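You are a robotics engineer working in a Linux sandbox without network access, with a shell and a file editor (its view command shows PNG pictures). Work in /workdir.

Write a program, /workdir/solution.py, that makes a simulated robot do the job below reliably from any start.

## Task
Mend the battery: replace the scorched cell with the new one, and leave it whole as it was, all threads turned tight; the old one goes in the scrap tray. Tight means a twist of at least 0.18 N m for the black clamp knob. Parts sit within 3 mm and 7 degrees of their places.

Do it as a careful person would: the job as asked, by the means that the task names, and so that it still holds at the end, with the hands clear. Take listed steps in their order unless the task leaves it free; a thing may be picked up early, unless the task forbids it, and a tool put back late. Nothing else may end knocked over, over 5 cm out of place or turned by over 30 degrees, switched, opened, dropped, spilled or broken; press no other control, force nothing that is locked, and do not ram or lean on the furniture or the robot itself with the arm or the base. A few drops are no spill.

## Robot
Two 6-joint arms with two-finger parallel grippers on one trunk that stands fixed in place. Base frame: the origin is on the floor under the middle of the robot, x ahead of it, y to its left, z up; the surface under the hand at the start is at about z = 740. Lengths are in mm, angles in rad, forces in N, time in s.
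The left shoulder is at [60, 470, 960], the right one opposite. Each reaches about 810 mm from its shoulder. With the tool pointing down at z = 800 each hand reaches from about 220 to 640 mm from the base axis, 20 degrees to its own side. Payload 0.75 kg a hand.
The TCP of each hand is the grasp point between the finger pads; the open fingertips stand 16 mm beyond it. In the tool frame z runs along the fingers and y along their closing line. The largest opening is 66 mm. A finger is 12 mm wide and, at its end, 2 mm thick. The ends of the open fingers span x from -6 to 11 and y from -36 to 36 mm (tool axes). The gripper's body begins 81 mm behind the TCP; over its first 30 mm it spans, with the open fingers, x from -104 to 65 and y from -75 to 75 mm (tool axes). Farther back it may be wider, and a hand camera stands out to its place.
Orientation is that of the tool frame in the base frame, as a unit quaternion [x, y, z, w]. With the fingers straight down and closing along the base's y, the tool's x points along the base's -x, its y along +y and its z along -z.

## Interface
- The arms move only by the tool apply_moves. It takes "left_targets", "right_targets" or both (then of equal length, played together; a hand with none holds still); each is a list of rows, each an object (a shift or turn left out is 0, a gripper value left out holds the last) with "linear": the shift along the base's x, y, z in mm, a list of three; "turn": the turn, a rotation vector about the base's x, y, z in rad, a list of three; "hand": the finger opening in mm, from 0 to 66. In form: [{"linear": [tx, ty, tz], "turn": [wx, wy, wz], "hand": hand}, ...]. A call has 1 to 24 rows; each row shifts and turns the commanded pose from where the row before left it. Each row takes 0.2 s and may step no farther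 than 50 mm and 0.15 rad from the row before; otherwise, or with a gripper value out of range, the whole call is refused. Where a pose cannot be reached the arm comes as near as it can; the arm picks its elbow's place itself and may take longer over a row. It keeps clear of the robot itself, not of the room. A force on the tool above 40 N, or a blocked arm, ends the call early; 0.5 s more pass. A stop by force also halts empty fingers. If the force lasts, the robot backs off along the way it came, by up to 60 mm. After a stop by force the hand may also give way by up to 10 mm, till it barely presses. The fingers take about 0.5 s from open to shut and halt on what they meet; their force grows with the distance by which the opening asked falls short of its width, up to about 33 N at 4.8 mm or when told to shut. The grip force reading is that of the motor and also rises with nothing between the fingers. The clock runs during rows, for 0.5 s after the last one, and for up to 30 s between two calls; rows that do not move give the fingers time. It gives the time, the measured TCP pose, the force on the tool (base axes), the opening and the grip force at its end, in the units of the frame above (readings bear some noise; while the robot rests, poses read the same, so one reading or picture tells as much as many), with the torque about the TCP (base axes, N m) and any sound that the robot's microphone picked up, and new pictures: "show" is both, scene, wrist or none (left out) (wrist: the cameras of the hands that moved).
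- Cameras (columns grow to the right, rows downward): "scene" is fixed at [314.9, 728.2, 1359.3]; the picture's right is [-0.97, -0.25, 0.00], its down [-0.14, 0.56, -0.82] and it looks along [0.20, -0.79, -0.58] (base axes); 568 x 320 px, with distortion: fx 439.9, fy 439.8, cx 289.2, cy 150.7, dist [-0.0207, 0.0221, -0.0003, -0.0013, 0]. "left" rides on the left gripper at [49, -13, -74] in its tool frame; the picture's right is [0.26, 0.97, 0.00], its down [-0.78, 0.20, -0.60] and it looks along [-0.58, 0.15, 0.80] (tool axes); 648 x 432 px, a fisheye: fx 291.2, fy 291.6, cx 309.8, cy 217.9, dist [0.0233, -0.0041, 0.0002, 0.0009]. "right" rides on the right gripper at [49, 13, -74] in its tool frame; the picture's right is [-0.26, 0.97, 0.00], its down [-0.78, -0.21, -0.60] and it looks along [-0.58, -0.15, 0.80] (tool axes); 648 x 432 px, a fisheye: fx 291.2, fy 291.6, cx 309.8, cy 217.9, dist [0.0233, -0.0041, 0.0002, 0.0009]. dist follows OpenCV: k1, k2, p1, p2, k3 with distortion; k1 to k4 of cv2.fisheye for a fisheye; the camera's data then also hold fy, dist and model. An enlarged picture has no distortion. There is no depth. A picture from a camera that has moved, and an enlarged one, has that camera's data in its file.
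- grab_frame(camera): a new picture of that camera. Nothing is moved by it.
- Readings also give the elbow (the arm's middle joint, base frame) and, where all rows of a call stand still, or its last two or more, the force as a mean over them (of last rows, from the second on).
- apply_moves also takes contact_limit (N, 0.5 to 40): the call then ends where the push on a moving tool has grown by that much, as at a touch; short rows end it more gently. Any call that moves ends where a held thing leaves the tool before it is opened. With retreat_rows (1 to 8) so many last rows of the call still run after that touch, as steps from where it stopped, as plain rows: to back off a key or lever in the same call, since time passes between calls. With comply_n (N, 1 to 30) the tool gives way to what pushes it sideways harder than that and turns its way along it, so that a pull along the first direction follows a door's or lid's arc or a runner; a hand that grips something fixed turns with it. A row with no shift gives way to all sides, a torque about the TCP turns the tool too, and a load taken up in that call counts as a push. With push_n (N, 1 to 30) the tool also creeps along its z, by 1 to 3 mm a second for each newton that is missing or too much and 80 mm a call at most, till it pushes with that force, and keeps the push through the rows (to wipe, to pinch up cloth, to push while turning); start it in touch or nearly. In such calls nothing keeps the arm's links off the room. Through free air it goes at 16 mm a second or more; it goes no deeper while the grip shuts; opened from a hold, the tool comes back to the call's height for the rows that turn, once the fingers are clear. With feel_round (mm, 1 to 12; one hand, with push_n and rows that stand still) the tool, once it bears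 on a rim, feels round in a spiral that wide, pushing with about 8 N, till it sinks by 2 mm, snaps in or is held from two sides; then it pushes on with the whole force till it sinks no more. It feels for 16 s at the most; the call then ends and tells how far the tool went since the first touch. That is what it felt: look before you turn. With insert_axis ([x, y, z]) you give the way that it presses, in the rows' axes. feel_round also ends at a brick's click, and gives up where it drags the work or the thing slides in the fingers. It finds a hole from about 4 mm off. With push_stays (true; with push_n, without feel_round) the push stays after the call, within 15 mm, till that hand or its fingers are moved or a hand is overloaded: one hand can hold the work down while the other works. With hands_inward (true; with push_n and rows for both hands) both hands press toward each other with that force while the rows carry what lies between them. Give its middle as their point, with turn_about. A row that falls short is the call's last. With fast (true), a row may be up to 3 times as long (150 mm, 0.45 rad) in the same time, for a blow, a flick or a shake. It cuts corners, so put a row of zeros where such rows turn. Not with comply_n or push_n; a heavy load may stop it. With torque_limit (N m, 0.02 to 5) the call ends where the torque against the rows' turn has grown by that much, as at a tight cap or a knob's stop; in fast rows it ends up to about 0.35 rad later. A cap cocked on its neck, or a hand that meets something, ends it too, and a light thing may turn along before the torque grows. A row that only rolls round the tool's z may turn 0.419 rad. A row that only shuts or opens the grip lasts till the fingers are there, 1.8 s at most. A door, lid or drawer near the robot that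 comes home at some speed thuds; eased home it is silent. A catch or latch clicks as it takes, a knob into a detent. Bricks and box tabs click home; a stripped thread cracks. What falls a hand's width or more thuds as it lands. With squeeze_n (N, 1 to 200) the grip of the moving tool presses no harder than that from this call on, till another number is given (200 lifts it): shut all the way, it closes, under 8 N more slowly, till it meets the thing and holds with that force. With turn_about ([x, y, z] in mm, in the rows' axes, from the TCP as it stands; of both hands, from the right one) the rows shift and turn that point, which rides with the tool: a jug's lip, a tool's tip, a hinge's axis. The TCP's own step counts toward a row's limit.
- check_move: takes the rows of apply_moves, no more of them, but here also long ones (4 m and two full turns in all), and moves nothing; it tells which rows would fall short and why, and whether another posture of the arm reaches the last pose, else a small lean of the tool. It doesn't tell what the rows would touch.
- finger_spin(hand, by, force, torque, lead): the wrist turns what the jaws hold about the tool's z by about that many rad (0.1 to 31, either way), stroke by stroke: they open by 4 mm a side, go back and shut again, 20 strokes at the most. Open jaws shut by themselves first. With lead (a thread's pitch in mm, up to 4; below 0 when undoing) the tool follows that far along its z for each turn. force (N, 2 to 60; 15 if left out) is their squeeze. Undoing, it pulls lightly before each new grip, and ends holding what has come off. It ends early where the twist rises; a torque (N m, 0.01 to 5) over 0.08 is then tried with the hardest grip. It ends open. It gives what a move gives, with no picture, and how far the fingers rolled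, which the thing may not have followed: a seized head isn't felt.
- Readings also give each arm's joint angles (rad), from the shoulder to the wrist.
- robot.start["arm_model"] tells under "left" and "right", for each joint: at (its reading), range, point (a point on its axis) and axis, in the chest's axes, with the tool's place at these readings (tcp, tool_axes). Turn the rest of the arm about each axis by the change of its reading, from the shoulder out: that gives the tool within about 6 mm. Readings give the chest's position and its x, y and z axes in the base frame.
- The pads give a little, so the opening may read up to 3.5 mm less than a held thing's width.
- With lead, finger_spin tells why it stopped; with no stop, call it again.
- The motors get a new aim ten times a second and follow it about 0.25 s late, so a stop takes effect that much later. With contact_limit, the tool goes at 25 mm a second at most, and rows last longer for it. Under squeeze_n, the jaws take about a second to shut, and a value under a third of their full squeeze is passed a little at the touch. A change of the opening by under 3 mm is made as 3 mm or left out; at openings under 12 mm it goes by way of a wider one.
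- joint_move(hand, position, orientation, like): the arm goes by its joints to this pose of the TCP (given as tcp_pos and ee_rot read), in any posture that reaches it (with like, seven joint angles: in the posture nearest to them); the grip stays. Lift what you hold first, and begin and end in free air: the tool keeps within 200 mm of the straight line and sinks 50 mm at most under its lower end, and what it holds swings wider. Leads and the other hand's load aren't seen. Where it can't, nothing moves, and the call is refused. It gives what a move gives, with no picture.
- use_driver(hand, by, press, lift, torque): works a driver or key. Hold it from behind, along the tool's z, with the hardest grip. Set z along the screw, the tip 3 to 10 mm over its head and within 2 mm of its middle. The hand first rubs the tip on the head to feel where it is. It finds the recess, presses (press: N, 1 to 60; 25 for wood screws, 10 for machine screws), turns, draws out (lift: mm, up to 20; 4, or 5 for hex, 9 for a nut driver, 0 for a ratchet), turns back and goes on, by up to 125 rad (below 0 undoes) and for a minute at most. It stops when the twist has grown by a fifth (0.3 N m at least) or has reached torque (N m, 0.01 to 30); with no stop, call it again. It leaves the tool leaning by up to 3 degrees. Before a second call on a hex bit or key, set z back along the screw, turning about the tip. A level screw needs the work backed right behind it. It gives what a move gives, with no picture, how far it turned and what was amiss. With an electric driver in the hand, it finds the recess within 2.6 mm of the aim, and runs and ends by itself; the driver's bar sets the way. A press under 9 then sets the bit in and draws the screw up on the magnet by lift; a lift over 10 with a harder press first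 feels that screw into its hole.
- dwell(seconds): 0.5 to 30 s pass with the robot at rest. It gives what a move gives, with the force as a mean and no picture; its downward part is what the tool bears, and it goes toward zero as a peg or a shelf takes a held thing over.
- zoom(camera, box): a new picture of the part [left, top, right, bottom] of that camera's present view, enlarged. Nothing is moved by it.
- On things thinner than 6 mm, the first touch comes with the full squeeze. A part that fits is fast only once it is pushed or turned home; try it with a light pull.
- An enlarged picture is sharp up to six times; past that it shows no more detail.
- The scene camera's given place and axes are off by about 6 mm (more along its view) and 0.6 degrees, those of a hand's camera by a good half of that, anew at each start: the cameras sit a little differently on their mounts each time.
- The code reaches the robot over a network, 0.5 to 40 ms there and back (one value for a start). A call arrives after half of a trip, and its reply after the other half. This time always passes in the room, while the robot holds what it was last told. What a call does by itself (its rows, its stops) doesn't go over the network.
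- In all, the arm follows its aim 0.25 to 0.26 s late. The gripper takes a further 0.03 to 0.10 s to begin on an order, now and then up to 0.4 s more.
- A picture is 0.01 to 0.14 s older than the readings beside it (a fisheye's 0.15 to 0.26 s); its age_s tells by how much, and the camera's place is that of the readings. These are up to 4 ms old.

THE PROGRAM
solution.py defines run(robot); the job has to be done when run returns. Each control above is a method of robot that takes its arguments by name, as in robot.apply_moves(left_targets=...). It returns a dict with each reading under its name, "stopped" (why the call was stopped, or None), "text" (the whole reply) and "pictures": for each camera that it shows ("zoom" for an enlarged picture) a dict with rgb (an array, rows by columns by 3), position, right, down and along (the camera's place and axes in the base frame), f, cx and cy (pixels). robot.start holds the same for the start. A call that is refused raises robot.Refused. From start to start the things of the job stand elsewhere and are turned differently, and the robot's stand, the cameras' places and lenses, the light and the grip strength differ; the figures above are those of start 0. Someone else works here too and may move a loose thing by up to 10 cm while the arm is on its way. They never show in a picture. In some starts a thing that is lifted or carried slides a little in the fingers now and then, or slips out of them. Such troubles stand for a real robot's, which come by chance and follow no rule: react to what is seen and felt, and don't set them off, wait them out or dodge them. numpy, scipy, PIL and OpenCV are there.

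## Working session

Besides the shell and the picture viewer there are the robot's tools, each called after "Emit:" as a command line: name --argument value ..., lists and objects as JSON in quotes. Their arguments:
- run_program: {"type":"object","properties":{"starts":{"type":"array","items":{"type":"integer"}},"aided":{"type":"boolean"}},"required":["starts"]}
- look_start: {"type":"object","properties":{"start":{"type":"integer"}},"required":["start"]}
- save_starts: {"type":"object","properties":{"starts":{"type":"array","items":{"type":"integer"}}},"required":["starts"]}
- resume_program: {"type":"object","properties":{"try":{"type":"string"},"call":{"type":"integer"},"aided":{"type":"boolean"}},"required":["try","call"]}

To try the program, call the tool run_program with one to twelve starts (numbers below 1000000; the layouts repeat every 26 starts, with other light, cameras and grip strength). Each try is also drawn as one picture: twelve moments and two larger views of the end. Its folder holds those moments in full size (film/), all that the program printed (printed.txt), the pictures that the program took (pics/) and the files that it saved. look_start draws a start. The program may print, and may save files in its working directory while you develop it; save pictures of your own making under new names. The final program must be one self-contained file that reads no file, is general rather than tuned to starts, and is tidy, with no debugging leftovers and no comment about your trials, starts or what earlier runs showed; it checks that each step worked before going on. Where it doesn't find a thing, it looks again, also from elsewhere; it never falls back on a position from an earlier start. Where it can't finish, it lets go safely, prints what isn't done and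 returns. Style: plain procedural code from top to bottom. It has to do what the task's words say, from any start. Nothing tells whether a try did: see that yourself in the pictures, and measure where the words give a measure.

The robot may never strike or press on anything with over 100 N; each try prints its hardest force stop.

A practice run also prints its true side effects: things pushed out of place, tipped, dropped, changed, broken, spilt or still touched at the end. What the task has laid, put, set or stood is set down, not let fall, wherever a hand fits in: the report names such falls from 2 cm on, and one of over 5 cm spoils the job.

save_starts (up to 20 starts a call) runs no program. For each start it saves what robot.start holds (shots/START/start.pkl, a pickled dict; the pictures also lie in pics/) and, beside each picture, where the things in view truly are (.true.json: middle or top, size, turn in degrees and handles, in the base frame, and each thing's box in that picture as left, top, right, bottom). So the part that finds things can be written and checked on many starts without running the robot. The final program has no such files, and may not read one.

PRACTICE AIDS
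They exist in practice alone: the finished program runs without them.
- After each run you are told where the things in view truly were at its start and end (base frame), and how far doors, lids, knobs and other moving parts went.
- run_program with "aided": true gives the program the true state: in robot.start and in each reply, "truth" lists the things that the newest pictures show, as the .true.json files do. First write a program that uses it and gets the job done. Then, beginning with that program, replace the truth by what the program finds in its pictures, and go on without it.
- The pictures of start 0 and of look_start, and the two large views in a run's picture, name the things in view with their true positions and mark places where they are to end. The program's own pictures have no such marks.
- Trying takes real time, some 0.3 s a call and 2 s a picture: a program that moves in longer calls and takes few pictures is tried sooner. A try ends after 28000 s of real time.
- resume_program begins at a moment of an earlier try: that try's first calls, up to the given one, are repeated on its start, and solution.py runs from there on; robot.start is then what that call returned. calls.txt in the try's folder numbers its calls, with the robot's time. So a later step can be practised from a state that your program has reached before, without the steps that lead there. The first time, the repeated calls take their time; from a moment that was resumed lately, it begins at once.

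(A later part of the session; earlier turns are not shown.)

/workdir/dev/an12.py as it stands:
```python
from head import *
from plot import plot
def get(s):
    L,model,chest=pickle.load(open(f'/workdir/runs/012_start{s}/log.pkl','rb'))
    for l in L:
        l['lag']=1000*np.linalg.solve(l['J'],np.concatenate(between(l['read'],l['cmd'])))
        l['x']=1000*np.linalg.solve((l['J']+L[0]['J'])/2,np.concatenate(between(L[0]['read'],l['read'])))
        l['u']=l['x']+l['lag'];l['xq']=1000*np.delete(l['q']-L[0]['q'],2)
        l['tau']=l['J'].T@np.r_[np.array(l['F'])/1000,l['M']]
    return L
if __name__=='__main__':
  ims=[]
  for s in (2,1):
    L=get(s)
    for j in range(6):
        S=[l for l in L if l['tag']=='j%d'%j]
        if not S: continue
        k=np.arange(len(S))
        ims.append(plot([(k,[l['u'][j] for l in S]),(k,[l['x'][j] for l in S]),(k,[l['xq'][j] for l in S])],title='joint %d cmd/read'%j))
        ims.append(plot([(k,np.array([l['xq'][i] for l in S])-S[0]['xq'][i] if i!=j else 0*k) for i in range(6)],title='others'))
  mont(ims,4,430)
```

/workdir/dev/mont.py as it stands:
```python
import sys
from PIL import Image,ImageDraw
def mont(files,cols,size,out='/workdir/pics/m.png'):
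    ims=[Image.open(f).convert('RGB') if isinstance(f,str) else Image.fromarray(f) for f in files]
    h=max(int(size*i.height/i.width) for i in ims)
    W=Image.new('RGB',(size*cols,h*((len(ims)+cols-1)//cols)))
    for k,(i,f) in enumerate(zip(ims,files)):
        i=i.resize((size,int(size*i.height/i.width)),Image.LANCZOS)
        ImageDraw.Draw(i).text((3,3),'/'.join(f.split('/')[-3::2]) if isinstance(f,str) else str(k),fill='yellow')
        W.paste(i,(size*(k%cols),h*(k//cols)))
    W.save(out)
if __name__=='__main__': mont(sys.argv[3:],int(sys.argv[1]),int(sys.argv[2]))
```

```bash
cd /workdir && cat dev/p7_job.py dev/x4.py dev/dbg.py dev/show.py
```

```text
# ---------------------------------------------------------------- taking and putting

def above(T, height):
    return nudged(T, height * UP)


def height_over(hand, goal):
    return tip(hand)[2, 3] - goal[2, 3]


def rise(hand, height, aside=(0, 0, 0)):
    """Draws the tip straight up."""
    goal = within_reach(hand, nudged(tip(hand), height * UP + aside))
    for _ in range(4):
        steer(hand, goal, True, pace=5, free=False)
        if height_over(hand, goal) > -4:
            return
    raise RuntimeError(f"the {hand} hand doesn't come free")


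def lower(hand, goal, mouth=0.0, deepest=-12.0):
    """Lowers the tip toward a goal until it bears on something, and gives its height over the goal.

    It feels its way round the goal and round the mouth of a guide; inside the guide it lets itself be led.
    """
    stalls = 0
    while stalls < 2 and height_over(hand, goal) > deepest:
        height = height_over(hand, goal)
        step = np.clip(height - (mouth if height > mouth - 3 else 0) - 3, 2.5, 6)
        aim = above(tip(hand), -step) if mouth and height < mouth - 3 else above(goal, height - step)
        steer(hand, aim, loose=0.3, pace=2, free=False)
        stalls = stalls + 1 if height - height_over(hand, goal) < 0.3 * step else 0
    return height_over(hand, goal)


def unload(hand):
    """Takes back what the command is ahead of the arm, so that the hand stays put when it lets go."""
    before = lead(hand)
    play_rows(hand, split(np.r_[(jacobian(hand) @ (np.clip(before, *ARMS[hand]["band"]) - before))[:3], 0, 0, 0], 4))


def close_on(hand, name, squeeze=200):
    set_fingers(hand, 0, squeeze_n=squeeze)
    if not -4 < opening(hand) - THINGS[name]["width"] < 1.5:
        raise RuntimeError(f"the fingers don't hold the {name}")


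def take(hand, name, pose):
    """Shuts the fingers on a thing that stands at a pose; from now on it rides with the tool."""
    close_on(hand, name)
    grip = inv(tool(hand)) @ pose
    grip[1, 3] = 0
    ARMS[hand].update(holds=name, grip=grip)
    THINGS[name].update(pose=None, seat=None)


def let_go(hand, width=None):
    arm = ARMS[hand]
    thing = THINGS[arm["holds"]]
    thing["pose"] = standing(tip(hand)[:3, 3], heading(tip(hand)[:3, 0]))
    unload(hand)
    arm.update(holds=None, grip=np.eye(4))
    set_fingers(hand, thing["width"] + 3)
    set_fingers(hand, width or thing["open"])


def pick_up(hand, name, yaw, tilt=0):
    """Takes a thing that stands on the table."""
    thing = THINGS[name]
    travel(hand, above(standing(thing["pose"][:3, 3], yaw) @ grasp(name, tilt), 55), thing["open"])
    for height, reach, doubt in ((36, 25, 10), (12, 6, 3), (0, 5, 2)):
        if not sight(look(hand), name, reach, doubt):
            raise RuntimeError(f"the {name} isn't where it was")
        pose = standing(thing["pose"][:3, 3], yaw)
        go_exactly(hand, above(pose @ grasp(name, tilt), height), 0.8 + height / 20, 1 + height / 6)
    take(hand, name, pose)
    rise(hand, 25)
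    look(hand)


def put_down(hand, goal):
    """Stands the held thing on the table or in the tray, and sees that it stays."""
    name = ARMS[hand]["holds"]
    travel(hand, above(goal, 35))
    look(hand)
    go_exactly(hand, above(goal, 9), 3, 3)
    if abs(lower(hand, goal)) > 11:
        raise RuntimeError(f"the {name} finds no footing")
    let_go(hand)
    rise(hand, 36)
    if not sight(look(hand), name, 6, 3):
        raise RuntimeError(f"the {name} doesn't stand where it was put")


def insert(hand, goal, mouth):
    """Lowers the held thing into its place on the battery. It meets its guide at the height mouth over the goal."""
    go_exactly(hand, above(goal, mouth + 12), 1.5, 3, 0.8)
    for attempt in range(9):
        aim = nudged(goal, min(attempt // 2, 1) * (0.6 + 0.12 * attempt) * ahead(140 * attempt))
        sight_battery(hand)
        go_exactly(hand, above(aim, mouth + 4), 0.5, 1.5)
        if lower(hand, aim, mouth, -4) < 2:
            return
        rise(hand, mouth + 12 - height_over(hand, goal))
    raise RuntimeError(f"the {ARMS[hand]['holds']} doesn't go into its place")


# ---------------------------------------------------------------- the steps of the job

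def facing(hand):
    """The yaw on the battery, square to it, that suits the arm best."""
    return 90 * round((outward(hand, at(0, 0, 0)) - heading(at(0, 0, 0)[:3, 0])) / 91)


def knob_height(hand):
    """Sees the knob on the rod, and gives how far it is above its seat."""
    pic = sight_battery(hand)
    if not sight(pic, "knob", 5, 3):
        raise RuntimeError("the knob isn't on the rod")
    x, y, z = (inv(at(0, 0, 0)) @ THINGS["knob"]["pose"])[:3, 3]
    eye = (inv(at(0, 0, z + 12)) @ pic["pose"])[:3, 3]
    seat("knob", 0, 0, z - 0.7 * eye[2] * np.dot([x, y], eye[:2]) / np.dot(eye[:2], eye[:2]))
    return THINGS["knob"]["seat"][2] - KNOB_SEAT


def knob_grasp(hand, wound):
    return standing(THINGS["knob"]["pose"][:3, 3], outward(hand, at(0, 0, 0)) + np.degrees(wound)) @ grasp("knob", 0)


def reach_knob(hand, wound):
    """Brings the open fingers round the knob, with the wrist wound up by so many rad."""
    if not is_at(hand, knob_grasp(hand, wound), 6, 8, 8):
        travel(hand, above(knob_grasp(hand, wound), 42), THINGS["knob"]["open"])
        go_exactly(hand, above(knob_grasp(hand, wound), 20), 2, 3)
        knob_height(hand)
    if not is_at(hand, within_reach(hand, knob_grasp(hand, wound)), 1.8, 1.8, 1.5):
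        go_exactly(hand, knob_grasp(hand, wound), 0.9, 1.2)


def remove_knob(hand):
    spare = 2
    for _ in range(18):
        reach_knob(hand, -STROKE / 2)
        if not spare:
            break
        close_on(hand, "knob")
        roll(hand, STROKE)
        set_fingers(hand, THINGS["knob"]["open"])
        roll(hand, -STROKE)
        spare -= knob_height(hand) > THREAD - 0.7
    else:
        raise RuntimeError("the knob doesn't come loose")
    close_on(hand, "knob")
    roll(hand, STROKE / 2)
    take(hand, "knob", standing(THINGS["knob"]["pose"][:3, 3], heading(tool(hand)[:3, 1]) - 90))
    rise(hand, 7)
    sight_battery(hand)
    rise(hand, 15)
    put_down(hand, free_spot(hand, "knob"))


def remove_lid(hand):
    pose = at(0, 0, LID_SEAT, facing(hand))
    goal = pose @ grasp("lid", 0)
    travel(hand, above(goal, 45), 66)
    go_exactly(hand, above(goal, 22), 2, 3)
    sight_battery(hand)
    go_exactly(hand, above(goal, 14), 1.2, 2)
    go_exactly(hand, goal, 0.8, 1)
    take(hand, "lid", pose)
    rise(hand, 9)
    sight_battery(hand)
    rise(hand, 28)
    put_down(hand, free_spot(hand, "lid"))


def socket_pose():
    x, y = STATE["socket"]
    return at(x, y, CELL_SEAT, heading((-x, -y)))


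def remove_cell(hand, tilt):
    pose = socket_pose()
    goal = pose @ grasp("old cell", tilt)
    travel(hand, above(goal, 60), THINGS["old cell"]["open"])
    go_exactly(hand, above(goal, 38), 2, 3)
    sight_battery(hand)
    go_exactly(hand, above(goal, 28), 1, 3)
    go_exactly(hand, above(goal, 12), 1, 3)
    go_exactly(hand, goal, 0.7, 1.5)
    take(hand, "old cell", pose)
    rise(hand, 10)
    sight_battery(hand)
    rise(hand, 18)
    rise(hand, 20, -20 * pose[:3, 0])


def fit_cell(hand):
    pose = socket_pose()
    travel(hand, nudged(pose, 50 * UP - 20 * pose[:3, 0]))
    sight_battery(hand)
    insert(hand, pose, CASE_TOP - CELL_SEAT)
    let_go(hand)
    seat("new cell", *STATE["socket"], CELL_SEAT)
    rise(hand, 40, -8 * pose[:3, 0])
    sight(sight_battery(hand), "new cell", 5, 2)


def fit_lid(hand):
    pose = at(0, 0, LID_SEAT, facing(hand))
    travel(hand, above(pose, 55))
    sight_battery(hand)
    insert(hand, pose, ROD_TOP - LID_SEAT)
    let_go(hand)
    seat("lid", 0, 0, LID_SEAT)
    rise(hand, 35)
    sight(sight_battery(hand), "lid", 5, 2)


def fit_knob(hand):
    pose = standing(at(0, 0, KNOB_SEAT + THREAD)[:3, 3], outward(hand, at(0, 0, 0)))
    travel(hand, above(pose, 35))
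    sight_battery(hand)
    insert(hand, pose, ROD_TOP - KNOB_SEAT - THREAD)
    roll(hand, -STROKE / 2, 0.2)
    let_go(hand)
    seat("knob", 0, 0, KNOB_SEAT + THREAD)
    roll(hand, STROKE)


def tighten_knob(hand):
    for _ in range(18):
        gap = knob_height(hand)
        reach_knob(hand, STROKE / 2)
        close_on(hand, "knob")
        if roll(hand, -STROKE, 0.41 if gap > 1.5 else 0.05, torque_limit=0.3):
            break
        set_fingers(hand, THINGS["knob"]["open"])
        roll(hand, STROKE)
    for _ in range(14):
        roll(hand, -0.01)
        if abs(STATE["now"][hand + "_moment"][2]) > 0.4:
            break
    set_fingers(hand, THINGS["knob"]["open"])
    rise(hand, 25)
    knob_height(hand)


def run(robot):
    STATE.update(robot=robot,now=robot.start,clutter=np.zeros(MAP.shape[:2],np.float32),bare=(MAP[...,0]>250)&(MAP[...,0]<560)&(MAP[...,1]<400))
    for h in HANDS: set_up_arm(h)
    S=[]
    for h,y,yaw in (('right',-60,15),('right',-300,0),('left',300,0),('left',60,-15)):
        sweep(h,[shift(330,y,1000)@pointing(yaw,-10)],35);command_anew(h);calibrate(h);snap(h,WIDE)
    tr=DBG['truth'];c=tr['black clamp knob']['centre'];STATE['battery']=shift(c[0],c[1],740);STATE['socket']=(-14,-14)
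    STATE['clutter'][norm(MAP-at(20,140,0)[:3,3],axis=2)<32]=20
    for name,(shape,g,w,o) in PARTS.items(): THINGS[name]=dict(shape=shape,grasp=g,width=w,open=o,pose=None,seat=None)
    for k,(x,y) in enumerate(SOCKETS[1:]): THINGS['cell%d'%k]=dict(shape=CELL);seat('cell%d'%k,x,y,CELL_SEAT)
    seat('old cell',-14,-14,CELL_SEAT);seat('lid',0,0,LID_SEAT);seat('knob',0,0,KNOB_SEAT)
    THINGS['new cell']['pose']=shift(*tr['new cell']['centre'][:2],740)
    THINGS['tray']['pose']=standing((*tr['scrap tray']['centre'][:2],740),tr['scrap tray']['yaw'])
    h='left'
    sweep(h,[at(-50,50,135)@pointing(-45,20)]);sight_battery(h,35,(15,4,4))
    remove_knob(h);remove_lid(h)
    remove_cell(h,0)
    put_down(h,free_spot(h,'old cell'))
    THINGS['new cell']['pose']=shift(*tr['new cell']['centre'][:2],740)
    for name,f in (('new cell',fit_cell),('lid',fit_lid),('knob',fit_knob)):
        P=THINGS[name]['pose']
        pick_up(h,name,heading(P[:3,0]) if name=='lid' else best_yaw(h,name,P[:3,3],0,skyline(8,[name]))[1]);f(h)
    tighten_knob(h)
    sweep(h,[shift(330,300,1000)@pointing(0)])

# ---- dev
import pickle,time,functools
T0=time.time()
from PIL import Image
np.set_printoptions(precision=2,suppress=True,linewidth=200)
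DBG={'n':0,'fits':[],'truth':{},'snaps':{},'steers':[]}
def _truth(r):
    tr=r.get('truth') or []
    for t in tr:
        if 'centre' in t:
            o=DBG['truth'].get(t['name'])
            DBG['truth'][t['name']]=t
_act=act
def act(control,**a):
    DBG['n']+=1;r=_act(control,**a);_truth(r)
    if control=='zoom': r['pictures']['zoom']['n']=DBG['n']
    ex=[l for l in r['text'].split('\n') if not l.startswith(('left_','right_','chest','t:','left joints','right joints','stops so far','stopped'))]
    if control not in('zoom',) and (ex or r['stopped']): print('   #',DBG['n'],control,r['stopped'],ex)
    return r
_snap=snap
def snap(hand,box=CLOSE):
    p=_snap(hand,box)
    DBG['snaps'][p['n']]=dict(png=cv2.imencode('.png',p['rgb'])[1],box=box,f=p['f'],cx=p['cx'],cy=p['cy'],pose=p['pose'],hand=hand,now={k:v for k,v in STATE['now'].items() if k not in('pictures','text','truth','arm_model')},arm=pickle.loads(pickle.dumps(ARMS[hand])),things=pickle.loads(pickle.dumps(THINGS)),battery=STATE.get('battery'),truth=dict(DBG['truth']))
    return p
_fit=fit
def fit(pic,shape,guess,reach,doubt):
    T,s=_fit(pic,shape,guess,reach,doubt)
    off=inv(guess)@T;k=len(DBG['fits'])
    nm={id(CELL):'cell',id(LID):'lid',id(KNOB):'knob',id(TRAY):'tray'}.get(id(shape),'fingers' if shape[0][0]=='line' else 'battery')
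    print('     fit',pic['n'],k,nm,round(s,2),off[:3,3],np.degrees(rotvec(off)))
    DBG['fits'].append(dict(n=pic['n'],name=nm,blind=np.packbits(pic['blind']),shape=shape,guess=guess,reach=reach,doubt=doubt,T=T,s=s,pose=pic['pose']))
    return T,s
def state(h):
    T=tip(h);n=STATE['now'];U=inv(STATE.get('battery',np.eye(4)))@T
    return f"{U[:3,3].round(1)} ax {np.degrees(U[:2,2]).round(1)} yaw {heading(U[:3,1])-90:.1f} F {n[h+'_wrist_force']} Mz {n[h+'_moment'][2]} w {n[h+'_width']} lead {np.round(lead(h)*1000).astype(int)}"
def _log(name,level,enter=False):
    f=globals().get(name)
    if f is None: return
    def g(*a,**k):
        h=a[0] if a and isinstance(a[0],str) and a[0] in HANDS else None;n0=DBG['n']
        arg=[round(x,2) if isinstance(x,float) else x for x in a if isinstance(x,(str,int,float))]
        if enter: print(' '*level+'>>',name,arg,'call',DBG['n'],'t',STATE['now']['t'],'real',round(time.time()-T0))
        r=f(*a,**k)
        if not enter: print(' '*level+name,arg[1:] if h else arg,f"{n0}+{DBG['n']-n0}",'->',round(r,2) if isinstance(r,float) else r if isinstance(r,(bool,str,np.bool_)) else '',state(h) if h else '')
        if name=='sight_battery': print('     error',ARMS[h]['error'][0],np.degrees(ARMS[h]['error'][1]),'grip',ARMS[h]['grip'][:3,3],np.degrees(ARMS[h]['grip'][:2,2]))
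        return r
    globals()[name]=g
for _n in 'survey remove_knob remove_lid remove_cell scrap_cell fetch_cell fit_cell fit_lid fit_knob tighten_knob pick_up put_down insert find recover stand_up'.split(): _log(_n,0,True)
for _n in 'go_exactly lower rise travel roll close_on knob_height sight_battery let_go press'.split(): _log(_n,2)
_st=steer
def steer(hand,goal,*a,**k):
    P=turn('z',outward(hand,tip(hand)))[:3,:3];w=between(tip(hand),goal);b=lead(hand);band=ARMS[hand]['band'].copy();c=ARMS[hand]['command'];r0=read_pose(hand)
    _st(hand,goal,*a,**k);e=between(tip(hand),goal);f=lambda v:np.round(v*1000).astype(int)
    DBG['steers'].append(dict(n=DBG['n'],hand=hand,c0=c,c1=ARMS[hand]['command'],r0=r0,r1=read_pose(hand),J=jacobian(hand),q=joints(hand),band=band,want=w,left=e,a=a,k=k,F=STATE['now'][hand+'_wrist_force'],holds=ARMS[hand]['holds']))
    print('       st',DBG['n'],'T' if a and a[0] else '-',(w[0]@P).round(1),(np.degrees(w[1])@P).round(1),'>',(e[0]@P).round(1),'lead',f(lead(hand)),'band',f(band[0,:5]),f(band[1,:5]),'Fz',STATE['now'][hand+'_wrist_force'][2])
_run=run
def run(robot):
    _truth(robot.start)
    try: _run(robot)
    except Exception:
        import traceback;print('!!',traceback.format_exc())
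    pickle.dump(DBG,open('dbg.pkl','wb'));print('\n'*3000)
"""show.py run k1 k2 ... : overlays of fits"""
import sys,pickle,glob
sys.path.insert(0,'/workdir/dev')
exec(''.join(open(f).read() for f in sorted(glob.glob('/workdir/dev/p[0-6]_*.py'))))
from mont import mont
np.set_printoptions(precision=2,suppress=True,linewidth=200)
def loadrun(r): return pickle.load(open(glob.glob(f'/workdir/runs/{r.replace(":","_start")}/dbg.pkl')[0],'rb'))
def picture(D,n,blind=None):
    p=dict(D['snaps'][n]);p['rgb']=cv2.imdecode(p['png'],1);p['n']=n
    p['tone']=cv2.GaussianBlur((255*((p['rgb']+8.)/263)**0.6).astype(np.float32),(0,0),0.8)
    sh=p['rgb'].shape[:2]
    p['blind']=np.zeros(sh,bool) if blind is None else np.unpackbits(blind)[:sh[0]*sh[1]].reshape(sh)>0
    return p
def overlay(pic,shape,guess,T,text=''):
    im=(255*(pic['rgb']/255.)**0.6).astype(np.uint8);im[pic['blind'],0]=np.minimum(im[pic['blind'],0],220)+25
    for TT,col in((guess,(255,0,255)),(T,(255,255,0))):
        if TT is None: continue
        for u in edge_points(pic,shape,TT,max(1.5,7*TT[2,3]/pic['f'])*(2 if TT is guess else 1))[1]: cv2.circle(im,tuple(np.round(u*16).astype(int)),10,col,-1,cv2.LINE_AA,4)
    cv2.putText(im,text,(30,20),0,.6,(255,0,0),2);return im
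if __name__=='__main__':
    ims=[];size=560
    for a in sys.argv[1:]:
        if ':' in a: D=loadrun(a);continue
        if a[0]=='s': size=int(a[1:]);continue
        if a[0]=='n': ims.append(overlay(picture(D,int(a[1:])),None,None,None,a));continue
        f=D['fits'][int(a)];ims.append(overlay(picture(D,f['n'],f['blind']),f['shape'],f['guess'],f['T'],f"{a} call {f['n']} {f['name']} {f['s']:.2f}"))
    mont(ims,min(len(ims),1700//size),size)
```

```bash
cd /workdir && cat dev/an12h.py dev/lay.py tr.py dev/mont.py; python3 dev/lay.py; ls runs/013_start2; grep -v '^$' runs/013_start17/printed.txt | grep -v '^       st' | sed -n 1,60p | cut -c1-220
```

```text
from an12 import *
from scipy.optimize import minimize
SEQ=[]
for s in (3,4,6):
    L=get(s);SEQ.append([dict(n=k,J=b['J'],du=b['rows'].round(1).sum(0),dX=np.concatenate(between(a['read'],b['read'])),F=b['F'],read=b['read'],T=False,free=True) for k,(a,b) in enumerate(zip(L,L[1:]))])
for s in (2,4,17):
    D=pickle.load(open(f'../runs/013_start{s}/dbg.pkl','rb'))
    SEQ.append([dict(n=d['n'],J=d['J'],du=np.concatenate(between(d['c0'],d['c1'])),dX=np.concatenate(between(d['r0'],d['r1'])),F=d['F'],read=d['r1'],T=bool(d['a'] and d['a'][0]),free=d['k'].get('free',True),left=d['left'][0]) for d in D['steers']])
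for S in SEQ:
    for l in S:
        w=-200*l['read'][:3,2];Jw=l['J'][:3]+np.cross(l['J'][3:].T,w).T;l['tau']=-(Jw.T@l['F'])[:3]/1000*-1
        l['u']=1000*np.linalg.solve(l['J'],l['du']);l['x']=1000*np.linalg.solve(l['J'],l['dX']);l['P']=turn('z',heading(l['read'][:3,3]-[60,470,0]))[:3,:3]
print(np.corrcoef([l['tau'][1] for l in SEQ[2]],[l['u'][1] for l in SEQ[2]])[0,1])
def ev(p,S):
    h=np.array([p[0],p[1],p[2],3,p[3],6]);s=np.zeros(6);R=[];last=-9
    for l in S:
        e=s+l['u'];x=e-np.clip(e,-h,h)
        if not l['T'] and l['free'] and l['n']==last+1: R.append((l['J'][:3]@(x-l['x'])/1000)@l['P'])
        s=np.clip(e-l['x'],-h,h);m=np.clip(l['x']*np.sign(l['u'])/p[4],0,1);s=s+m*(np.sign(l['u'])*h-s)
        g=p[7] if (l['T'] or l['n']!=last+1) else p[8]
        s[1:3]+=g*(l['tau'][1:3]*p[5:7]+p[9:11]-s[1:3]);s=np.clip(s,-h,h);last=l['n']
    return np.array(R)
cost=lambda p:sum(np.log1p(((ev(p,S)/[.5,.5,1])**2)).sum()*(1 if k<3 else 3) for k,S in enumerate(SEQ))
for fixed in (None,):
    p0=np.array([5,13,7,2,3,9,8,.7,.3,0,0.]);o=minimize(cost,p0,method='Powell',options=dict(maxfev=900));print(o.x,o.fun,cost(p0))
    for S in SEQ: print(np.sqrt((ev(o.x,S)**2).mean(0)),len(ev(o.x,S)))
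    p=o.x.copy();p[7:9]=0;print('no force',cost(p))
for S in SEQ[3:]: print('achieved',np.sqrt(np.mean([(b['left']@b['P'])**2 for a,b in zip(S,S[1:]) if not b['T'] and b['free'] and b['n']==a['n']+1],0)))
import sys;sys.path.insert(0,'/workdir')
from tr import things
import numpy as np
def layout(s):
    T=things(s);o={}
    for t in T:
        if t['name'] in('battery case','new cell','scrap tray','cell stand'): o[t['name'].split()[-1]]=(*t['centre'][:2],t['yaw'])
        if t['name']=='leaflet' and -60<t['centre'][1]<330: o['leaflet']=(*t['centre'][:2],t['yaw'])
    return o
if __name__=='__main__':
  for s in range(26):
    o=layout(s);d=lambda p:'%d/%d'%(np.hypot(p[0]-60,p[1]-470),np.hypot(p[0]-60,p[1]+470))
    print(s,' '.join('%s(%d,%d%s)%s'%(k[:4],*o[k][:2],',%d'%o[k][2] if k in('tray','leaflet') else '',d(o[k]) if k!='leaflet' else '') for k in('case','cell','tray','leaflet') if k in o))
import json,glob,pickle,sys
def things(s):
    out={}
    for f in glob.glob(f'/workdir/shots/{s}/pics/*.true.json'):
        for t in json.load(open(f))['things']:
            out[(t['name'],tuple(t.get('centre',t.get('top'))))]=t
    return list(out.values())
if __name__=='__main__':
  for s in range(28):
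    T=things(s)
    d=pickle.load(open(f'shots/{s}/start.pkl','rb'))
    print(s,'L',d['left_tcp_pos'],'R',d['right_tcp_pos'],'cam',d['pictures']['scene']['position'],'chest',d['chest position'])
    for n in ['battery case','scorched cell','new cell','cell stand','scrap tray']:
        print('   ',n[:7],[(t['centre'],t['yaw'],t['tilt']) for t in T if t['name']==n],end='')
    print()
import sys
from PIL import Image,ImageDraw
def mont(files,cols,size,out='/workdir/pics/m.png'):
    ims=[Image.open(f).convert('RGB') if isinstance(f,str) else Image.fromarray(f) for f in files]
    h=max(int(size*i.height/i.width) for i in ims)
    W=Image.new('RGB',(size*cols,h*((len(ims)+cols-1)//cols)))
    for k,(i,f) in enumerate(zip(ims,files)):
        i=i.resize((size,int(size*i.height/i.width)),Image.LANCZOS)
        ImageDraw.Draw(i).text((3,3),'/'.join(f.split('/')[-3::2]) if isinstance(f,str) else str(k),fill='yellow')
        W.paste(i,(size*(k%cols),h*(k//cols)))
    W.save(out)
if __name__=='__main__': mont(sys.argv[3:],int(sys.argv[1]),int(sys.argv[2]))
0 case(520,155)557/776 cell(604,181)616/848 tray(464,-9,-70)626/612
1 case(470,55)583/666 cell(426,220)443/781 tray(396,-99,-107)660/500 leaf(661,72,-97)
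2 case(470,105)548/706 cell(380,131)466/680 tray(352,-44,67)591/516
3 case(470,105)548/706 cell(311,48)491/575 tray(448,-64,-96)660/561
4 case(520,105)587/736 cell(430,109)516/687 tray(413,-2,-111)589/586
5 case(470,-95)698/555 cell(397,61)529/628
6 case(470,105)548/706 cell(545,260)528/876
7 case(470,55)583/666 cell(349,148)432/682 tray(317,-2,1)537/533
8 case(520,105)587/736 cell(445,203)468/775
9 case(520,105)587/736 cell(629,153)651/843 tray(590,-62,-70)750/668
10 case(520,155)557/776 cell(476,319)442/891 tray(479,17,-116)617/642
11 case(470,105)548/706 cell(409,226)425/778 tray(550,-40,-81)707/651
12 case(520,105)587/736 cell(373,207)408/745 tray(458,-40,-94)646/585
13 case(470,105)548/706 cell(543,49)640/708 tray(473,-54,-70)667/586
14 case(470,55)583/666 cell(579,0)700/700 tray(532,-107,-75)745/595
15 case(470,55)583/666 cell(361,237)380/768
16 case(470,105)548/706 cell(360,19)541/573 tray(467,-46,-94)657/587
17 case(470,105)548/706 cell(408,189)447/745 tray(455,-49,-112)652/577
18 case(470,105)548/706 cell(366,118)466/662 tray(446,-55,-151)651/566
19 cell(556,172)578/811 tray(407,-61,-84)634/536
20 case(470,105)548/706 cell(414,4)585/591 tray(347,117,69)454/653
21 case(520,155)557/776 cell(606,150)632/826 tray(474,-7,-94)631/621
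22 case(470,55)583/666 cell(403,191)442/744 tray(442,-115,-85)698/521
23 case(520,155)557/776 cell(440,401)386/950 tray(520,6,-88)653/661
24 case(520,155)557/776 cell(577,240)565/878 tray(540,3,-74)669/673
25 case(520,155)557/776 cell(632,98)682/806 tray(400,144,-121)471/701
calls.txt
dbg.pkl
film
film.png
pics
printed.txt
solution.py
     fit 3 0 fingers 0.95 [ 5.11  0.59 -0.56] [ 0.07 -0.02 -0.14]
     fit 6 1 fingers 0.94 [-0.02 -0.01  0.16] [ 0.01  0.01 -0.01]
     fit 10 2 fingers 0.96 [ 2.51  2.52 -2.36] [ 0.03 -0.04 -0.04]
     fit 13 3 fingers 0.96 [ 0.02  0.   -0.09] [ 0.   -0.04  0.  ]
     fit 16 4 battery 0.89 [1.47 0.45 0.11] [-1.59  0.82  3.35]
  sight_battery [35] 15+1 ->  [-53.2  46.4 129.8] ax [ 13.5 -12.7] yaw -48.3 F [4.7, -4.8, -1.2] Mz 0.07 w 65.9 lead [-10 -34   2   9  -3 -17]
     error [ 0.17 -1.08  0.42] [ 1.73  0.45 -3.35] grip [0. 0. 0.] [0. 0.]
>> remove_knob ['left'] call 16 t 16.5 real 31
  travel [42] 16+1 ->  [ -0.5   2.3 147. ] ax [-0.2 -0.1] yaw -169.8 F [-8.9, 6.3, -0.7] Mz 0.1 w 42.0 lead [  4 -11 -17  -3   1  -9]
  go_exactly [2, 3] 17+1 ->  [  0.1  -0.  124.1] ax [-0.1  0.1] yaw -170.5 F [0.6, -1.1, 2.8] Mz 0.06 w 42.0 lead [  5 -13   6  -2  -9  -8]
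     fit 19 5 battery 0.77 [-1.63  0.88  0.6 ] [ 0.62  0.29 -0.38]
  sight_battery [] 18+1 ->  [  1.1   0.4 123.5] ax [ 0.2 -0.5] yaw -170.1 F [0.6, -1.1, 2.8] Mz 0.06 w 42.0 lead [  5 -13   6  -2  -9  -8]
     error [ 0.61 -0.07 -0.16] [ 1.48 -0.18 -2.96] grip [0. 0. 0.] [0. 0.]
     fit 19 6 knob 0.91 [0.31 0.2  1.18] [ 0.03  0.16 -0.  ]
  knob_height [] 18+1 -> 0.65 [  1.1   0.4 123.5] ax [ 0.2 -0.5] yaw -170.1 F [0.6, -1.1, 2.8] Mz 0.06 w 42.0 lead [  5 -13   6  -2  -9  -8]
  go_exactly [0.9, 1.2] 19+2 ->  [ -0.2  -0.3 104.6] ax [-0.2  0.1] yaw -170.3 F [-7.9, 7.4, 0.3] Mz 0.04 w 42.0 lead [  4 -11 -16   0   1  -5]
  close_on ['knob'] 21+1 ->  [ -0.2  -0.4 104.6] ax [-0.1  0.1] yaw -170.3 F [-6.0, 5.6, 1.3] Mz 0.09 w 26.2 lead [  3 -10 -18   2   3  -6]
  roll [4.5] 22+1 ->  [  0.7  -0.3 105.4] ax [-0.   0.2] yaw 86.4 F [-6.9, 5.6, 0.8] Mz -0.09 w 26.2 lead [  3 -12 -10   4  -3  13]
  roll [-4.5] 24+1 ->  [  0.8  -1.6 103.8] ax [-0.1 -0. ] yaw -170.6 F [1.8, -0.1, 0.9] Mz 0.03 w 42.4 lead [  3 -16  -9   0   1  -2]
     fit 26 7 battery 0.77 [-0.22  0.28 -0.01] [0.27 0.11 0.28]
  sight_battery [] 25+1 ->  [  0.8  -1.4 103.9] ax [ 0.  -0.3] yaw -170.8 F [1.8, -0.1, 0.9] Mz 0.03 w 42.4 lead [  3 -16  -9   0   1  -2]
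     error [ 0.49  0.09 -0.14] [ 1.35 -0.45 -3.24] grip [0. 0. 0.] [0. 0.]
     fit 26 8 knob 0.83 [0.12 0.1  0.23] [ 0.06 -0.04  0.  ]
  knob_height [] 25+1 -> 0.71 [  0.8  -1.4 103.9] ax [ 0.  -0.3] yaw -170.8 F [1.8, -0.1, 0.9] Mz 0.03 w 42.4 lead [  3 -16  -9   0   1  -2]
  close_on ['knob'] 26+1 ->  [ -0.3  -0.9 102.7] ax [-0.1 -0.2] yaw -171.1 F [-5.6, 5.0, -0.2] Mz -0.01 w 26.4 lead [  3 -15 -15   0   4   1]
  roll [4.5] 27+1 ->  [  0.3  -0.4 102.7] ax [-0.  -0.1] yaw 86.4 F [-0.2, 1.3, 1.2] Mz -0.06 w 26.4 lead [  3 -16 -14   2   3   8]
  roll [-4.5] 29+1 ->  [  0.4  -0.6 101.5] ax [ 0.1 -0.3] yaw -170.4 F [4.2, -4.1, 0.8] Mz 0.05 w 42.4 lead [  4 -16 -18   0  10  -9]
     fit 31 9 battery 0.74 [ 0.2  -0.14  0.33] [-0.17 -0.08  0.21]
  sight_battery [] 30+1 ->  [  0.4  -0.7 101.1] ax [-0.  -0.1] yaw -170.6 F [4.2, -4.1, 0.8] Mz 0.05 w 42.4 lead [  4 -16 -18   0  10  -9]
     error [ 0.55 -0.08 -0.48] [ 1.43 -0.28 -3.45] grip [0. 0. 0.] [0. 0.]
     fit 31 10 knob 0.88 [0.08 0.09 0.97] [-0.02 -0.14 -0.  ]
  knob_height [] 30+1 -> 1.55 [  0.4  -0.7 101.1] ax [-0.  -0.1] yaw -170.6 F [4.2, -4.1, 0.8] Mz 0.05 w 42.4 lead [  4 -16 -18   0  10  -9]
  go_exactly [0.9, 1.2] 31+2 ->  [  0.1  -0.8 105.7] ax [-0.4  0.2] yaw -171.5 F [-4.9, 5.4, 0.0] Mz 0.07 w 42.4 lead [ -7 -12 -22   0   2  -4]
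  close_on ['knob'] 33+1 ->  [  0.6  -0.3 106.2] ax [-0.5  0.3] yaw -171.6 F [-9.3, 7.1, 0.2] Mz 0.05 w 26.2 lead [ -6 -14 -16   0  -5  -1]
  roll [4.5] 34+1 ->  [  1.5  -0.3 106.8] ax [-0.3  0.3] yaw 85.3 F [-0.3, 0.6, 5.7] Mz -0.08 w 26.2 lead [ -6 -14 -14   3  -4  15]
  roll [-4.5] 36+1 ->  [  3.   -0.7 106.8] ax [-0.1 -0.1] yaw -170.8 F [-2.4, 1.8, -0.5] Mz 0.06 w 42.2 lead [ -3 -13 -15  -1   4 -12]
     fit 38 11 battery 0.73 [-0.37 -0.63 -0.52] [-0.08  0.34 -0.07]
  sight_battery [] 37+1 ->  [  2.7  -0.2 107.4] ax [ 0.2 -0.1] yaw -170.7 F [-2.4, 1.8, -0.5] Mz 0.06 w 42.2 lead [ -3 -13 -15  -1   4 -12]
     error [0.04 0.11 0.05] [ 1.72 -0.47 -3.37] grip [0. 0. 0.] [0. 0.]
     fit 38 12 knob 0.82 [-0.12  0.24  1.56] [0.11 0.14 0.  ]
  knob_height [] 37+1 -> 3.1 [  2.7  -0.2 107.4] ax [ 0.2 -0.1] yaw -170.7 F [-2.4, 1.8, -0.5] Mz 0.06 w 42.2 lead [ -3 -13 -15  -1   4 -12]
  go_exactly [0.9, 1.2] 38+2 ->  [  0.8  -0.  107.8] ax [-0.1  0.5] yaw -171.3 F [7.4, -5.1, -0.2] Mz -0.06 w 42.2 lead [  5 -34   6   3  -7   5]
  close_on ['knob'] 40+1 ->  [  0.2  -0.  106.7] ax [-0.1  0.5] yaw -171.2 F [7.4, -5.3, -0.8] Mz -0.04 w 26.2 lead [  4 -33   1   3  -2   2]
  roll [4.5] 41+1 ->  [  0.1  -0.4 108. ] ax [0.3 0.3] yaw 86.0 F [1.1, -0.7, -0.4] Mz -0.05 w 26.2 lead [  3 -27  -8   4   6  12]
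  roll [-4.5] 43+1 ->  [ -1.1  -1.  107.4] ax [0.1 0.2] yaw -170.5 F [3.8, -3.7, -0.2] Mz 0.07 w 42.2 lead [  2 -26 -11   0   8 -10]
     fit 45 13 battery 0.74 [0.09 0.12 0.01] [-0.05 -0.21 -0.2 ]
  sight_battery [] 44+1 ->  [ -0.8  -1.3 107.3] ax [-0.1  0.2] yaw -170.3 F [3.8, -3.7, -0.2] Mz 0.07 w 42.2 lead [  2 -26 -11   0   8 -10]
     error [0.41 0.16 0.05] [ 1.61 -0.28 -3.18] grip [0. 0. 0.] [0. 0.]
     fit 45 14 knob 0.85 [-0.31 -0.21 -0.26] [-0.29 -0.12 -0.  ]
  knob_height [] 44+1 -> 3.3 [ -0.8  -1.3 107.3] ax [-0.1  0.2] yaw -170.3 F [3.8, -3.7, -0.2] Mz 0.07 w 42.2 lead [  2 -26 -11   0   8 -10]
  close_on ['knob'] 45+1 ->  [ -1.2  -0.6 107.3] ax [-0.3  0.4] yaw -170.8 F [-4.1, 3.4, -0.4] Mz 0.07 w 26.2 lead [  2 -27  -9   1   3  -3]
  roll [4.5] 46+1 ->  [  0.2   0.1 108.4] ax [-0.1  0.5] yaw 86.5 F [-0.9, 2.1, 0.8] Mz -0.07 w 26.2 lead [  4 -27  -6   4   0   7]
  roll [-4.5] 48+1 ->  [ -0.8  -0.2 108.6] ax [-0.4  0.3] yaw -170.1 F [2.0, -1.6, 0.3] Mz 0.09 w 42.4 lead [  4 -25  -8  -2   0 -12]
     fit 50 15 battery 0.69 [ 0.05 -0.11 -0.28] [-0.44 -0.16  0.07]
  sight_battery [] 49+1 ->  [ -0.5  -1.  108.9] ax [-0.5  0.7] yaw -170.1 F [2.0, -1.6, 0.3] Mz 0.09 w 42.4 lead [  4 -25  -8  -2   0 -12]
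     error [ 1.07 -0.21  0.33] [ 1.82  0.13 -3.25] grip [0. 0. 0.] [0. 0.]
     fit 50 16 knob 0.88 [-0.01 -0.04  0.73] [ 0.15 -0.14  0.  ]
  knob_height [] 49+1 -> 4.07 [ -0.5  -1.  108.9] ax [-0.5  0.7] yaw -170.1 F [2.0, -1.6, 0.3] Mz 0.09 w 42.4 lead [  4 -25  -8  -2   0 -12]
  close_on ['knob'] 50+1 ->  [ -0.   -1.2 108.9] ax [-0.3  0.8] yaw -170.5 F [2.8, -2.1, 0.3] Mz 0.08 w 26.0 lead [  3 -25  -8   1   3  -8]
  roll [4.5] 51+1 ->  [  0.9  -0.9 109.9] ax [-0.2  0.8] yaw 86.1 F [4.0, -2.2, 1.1] Mz -0.06 w 26.0 lead [  4 -25  -4   4  -1  13]
```

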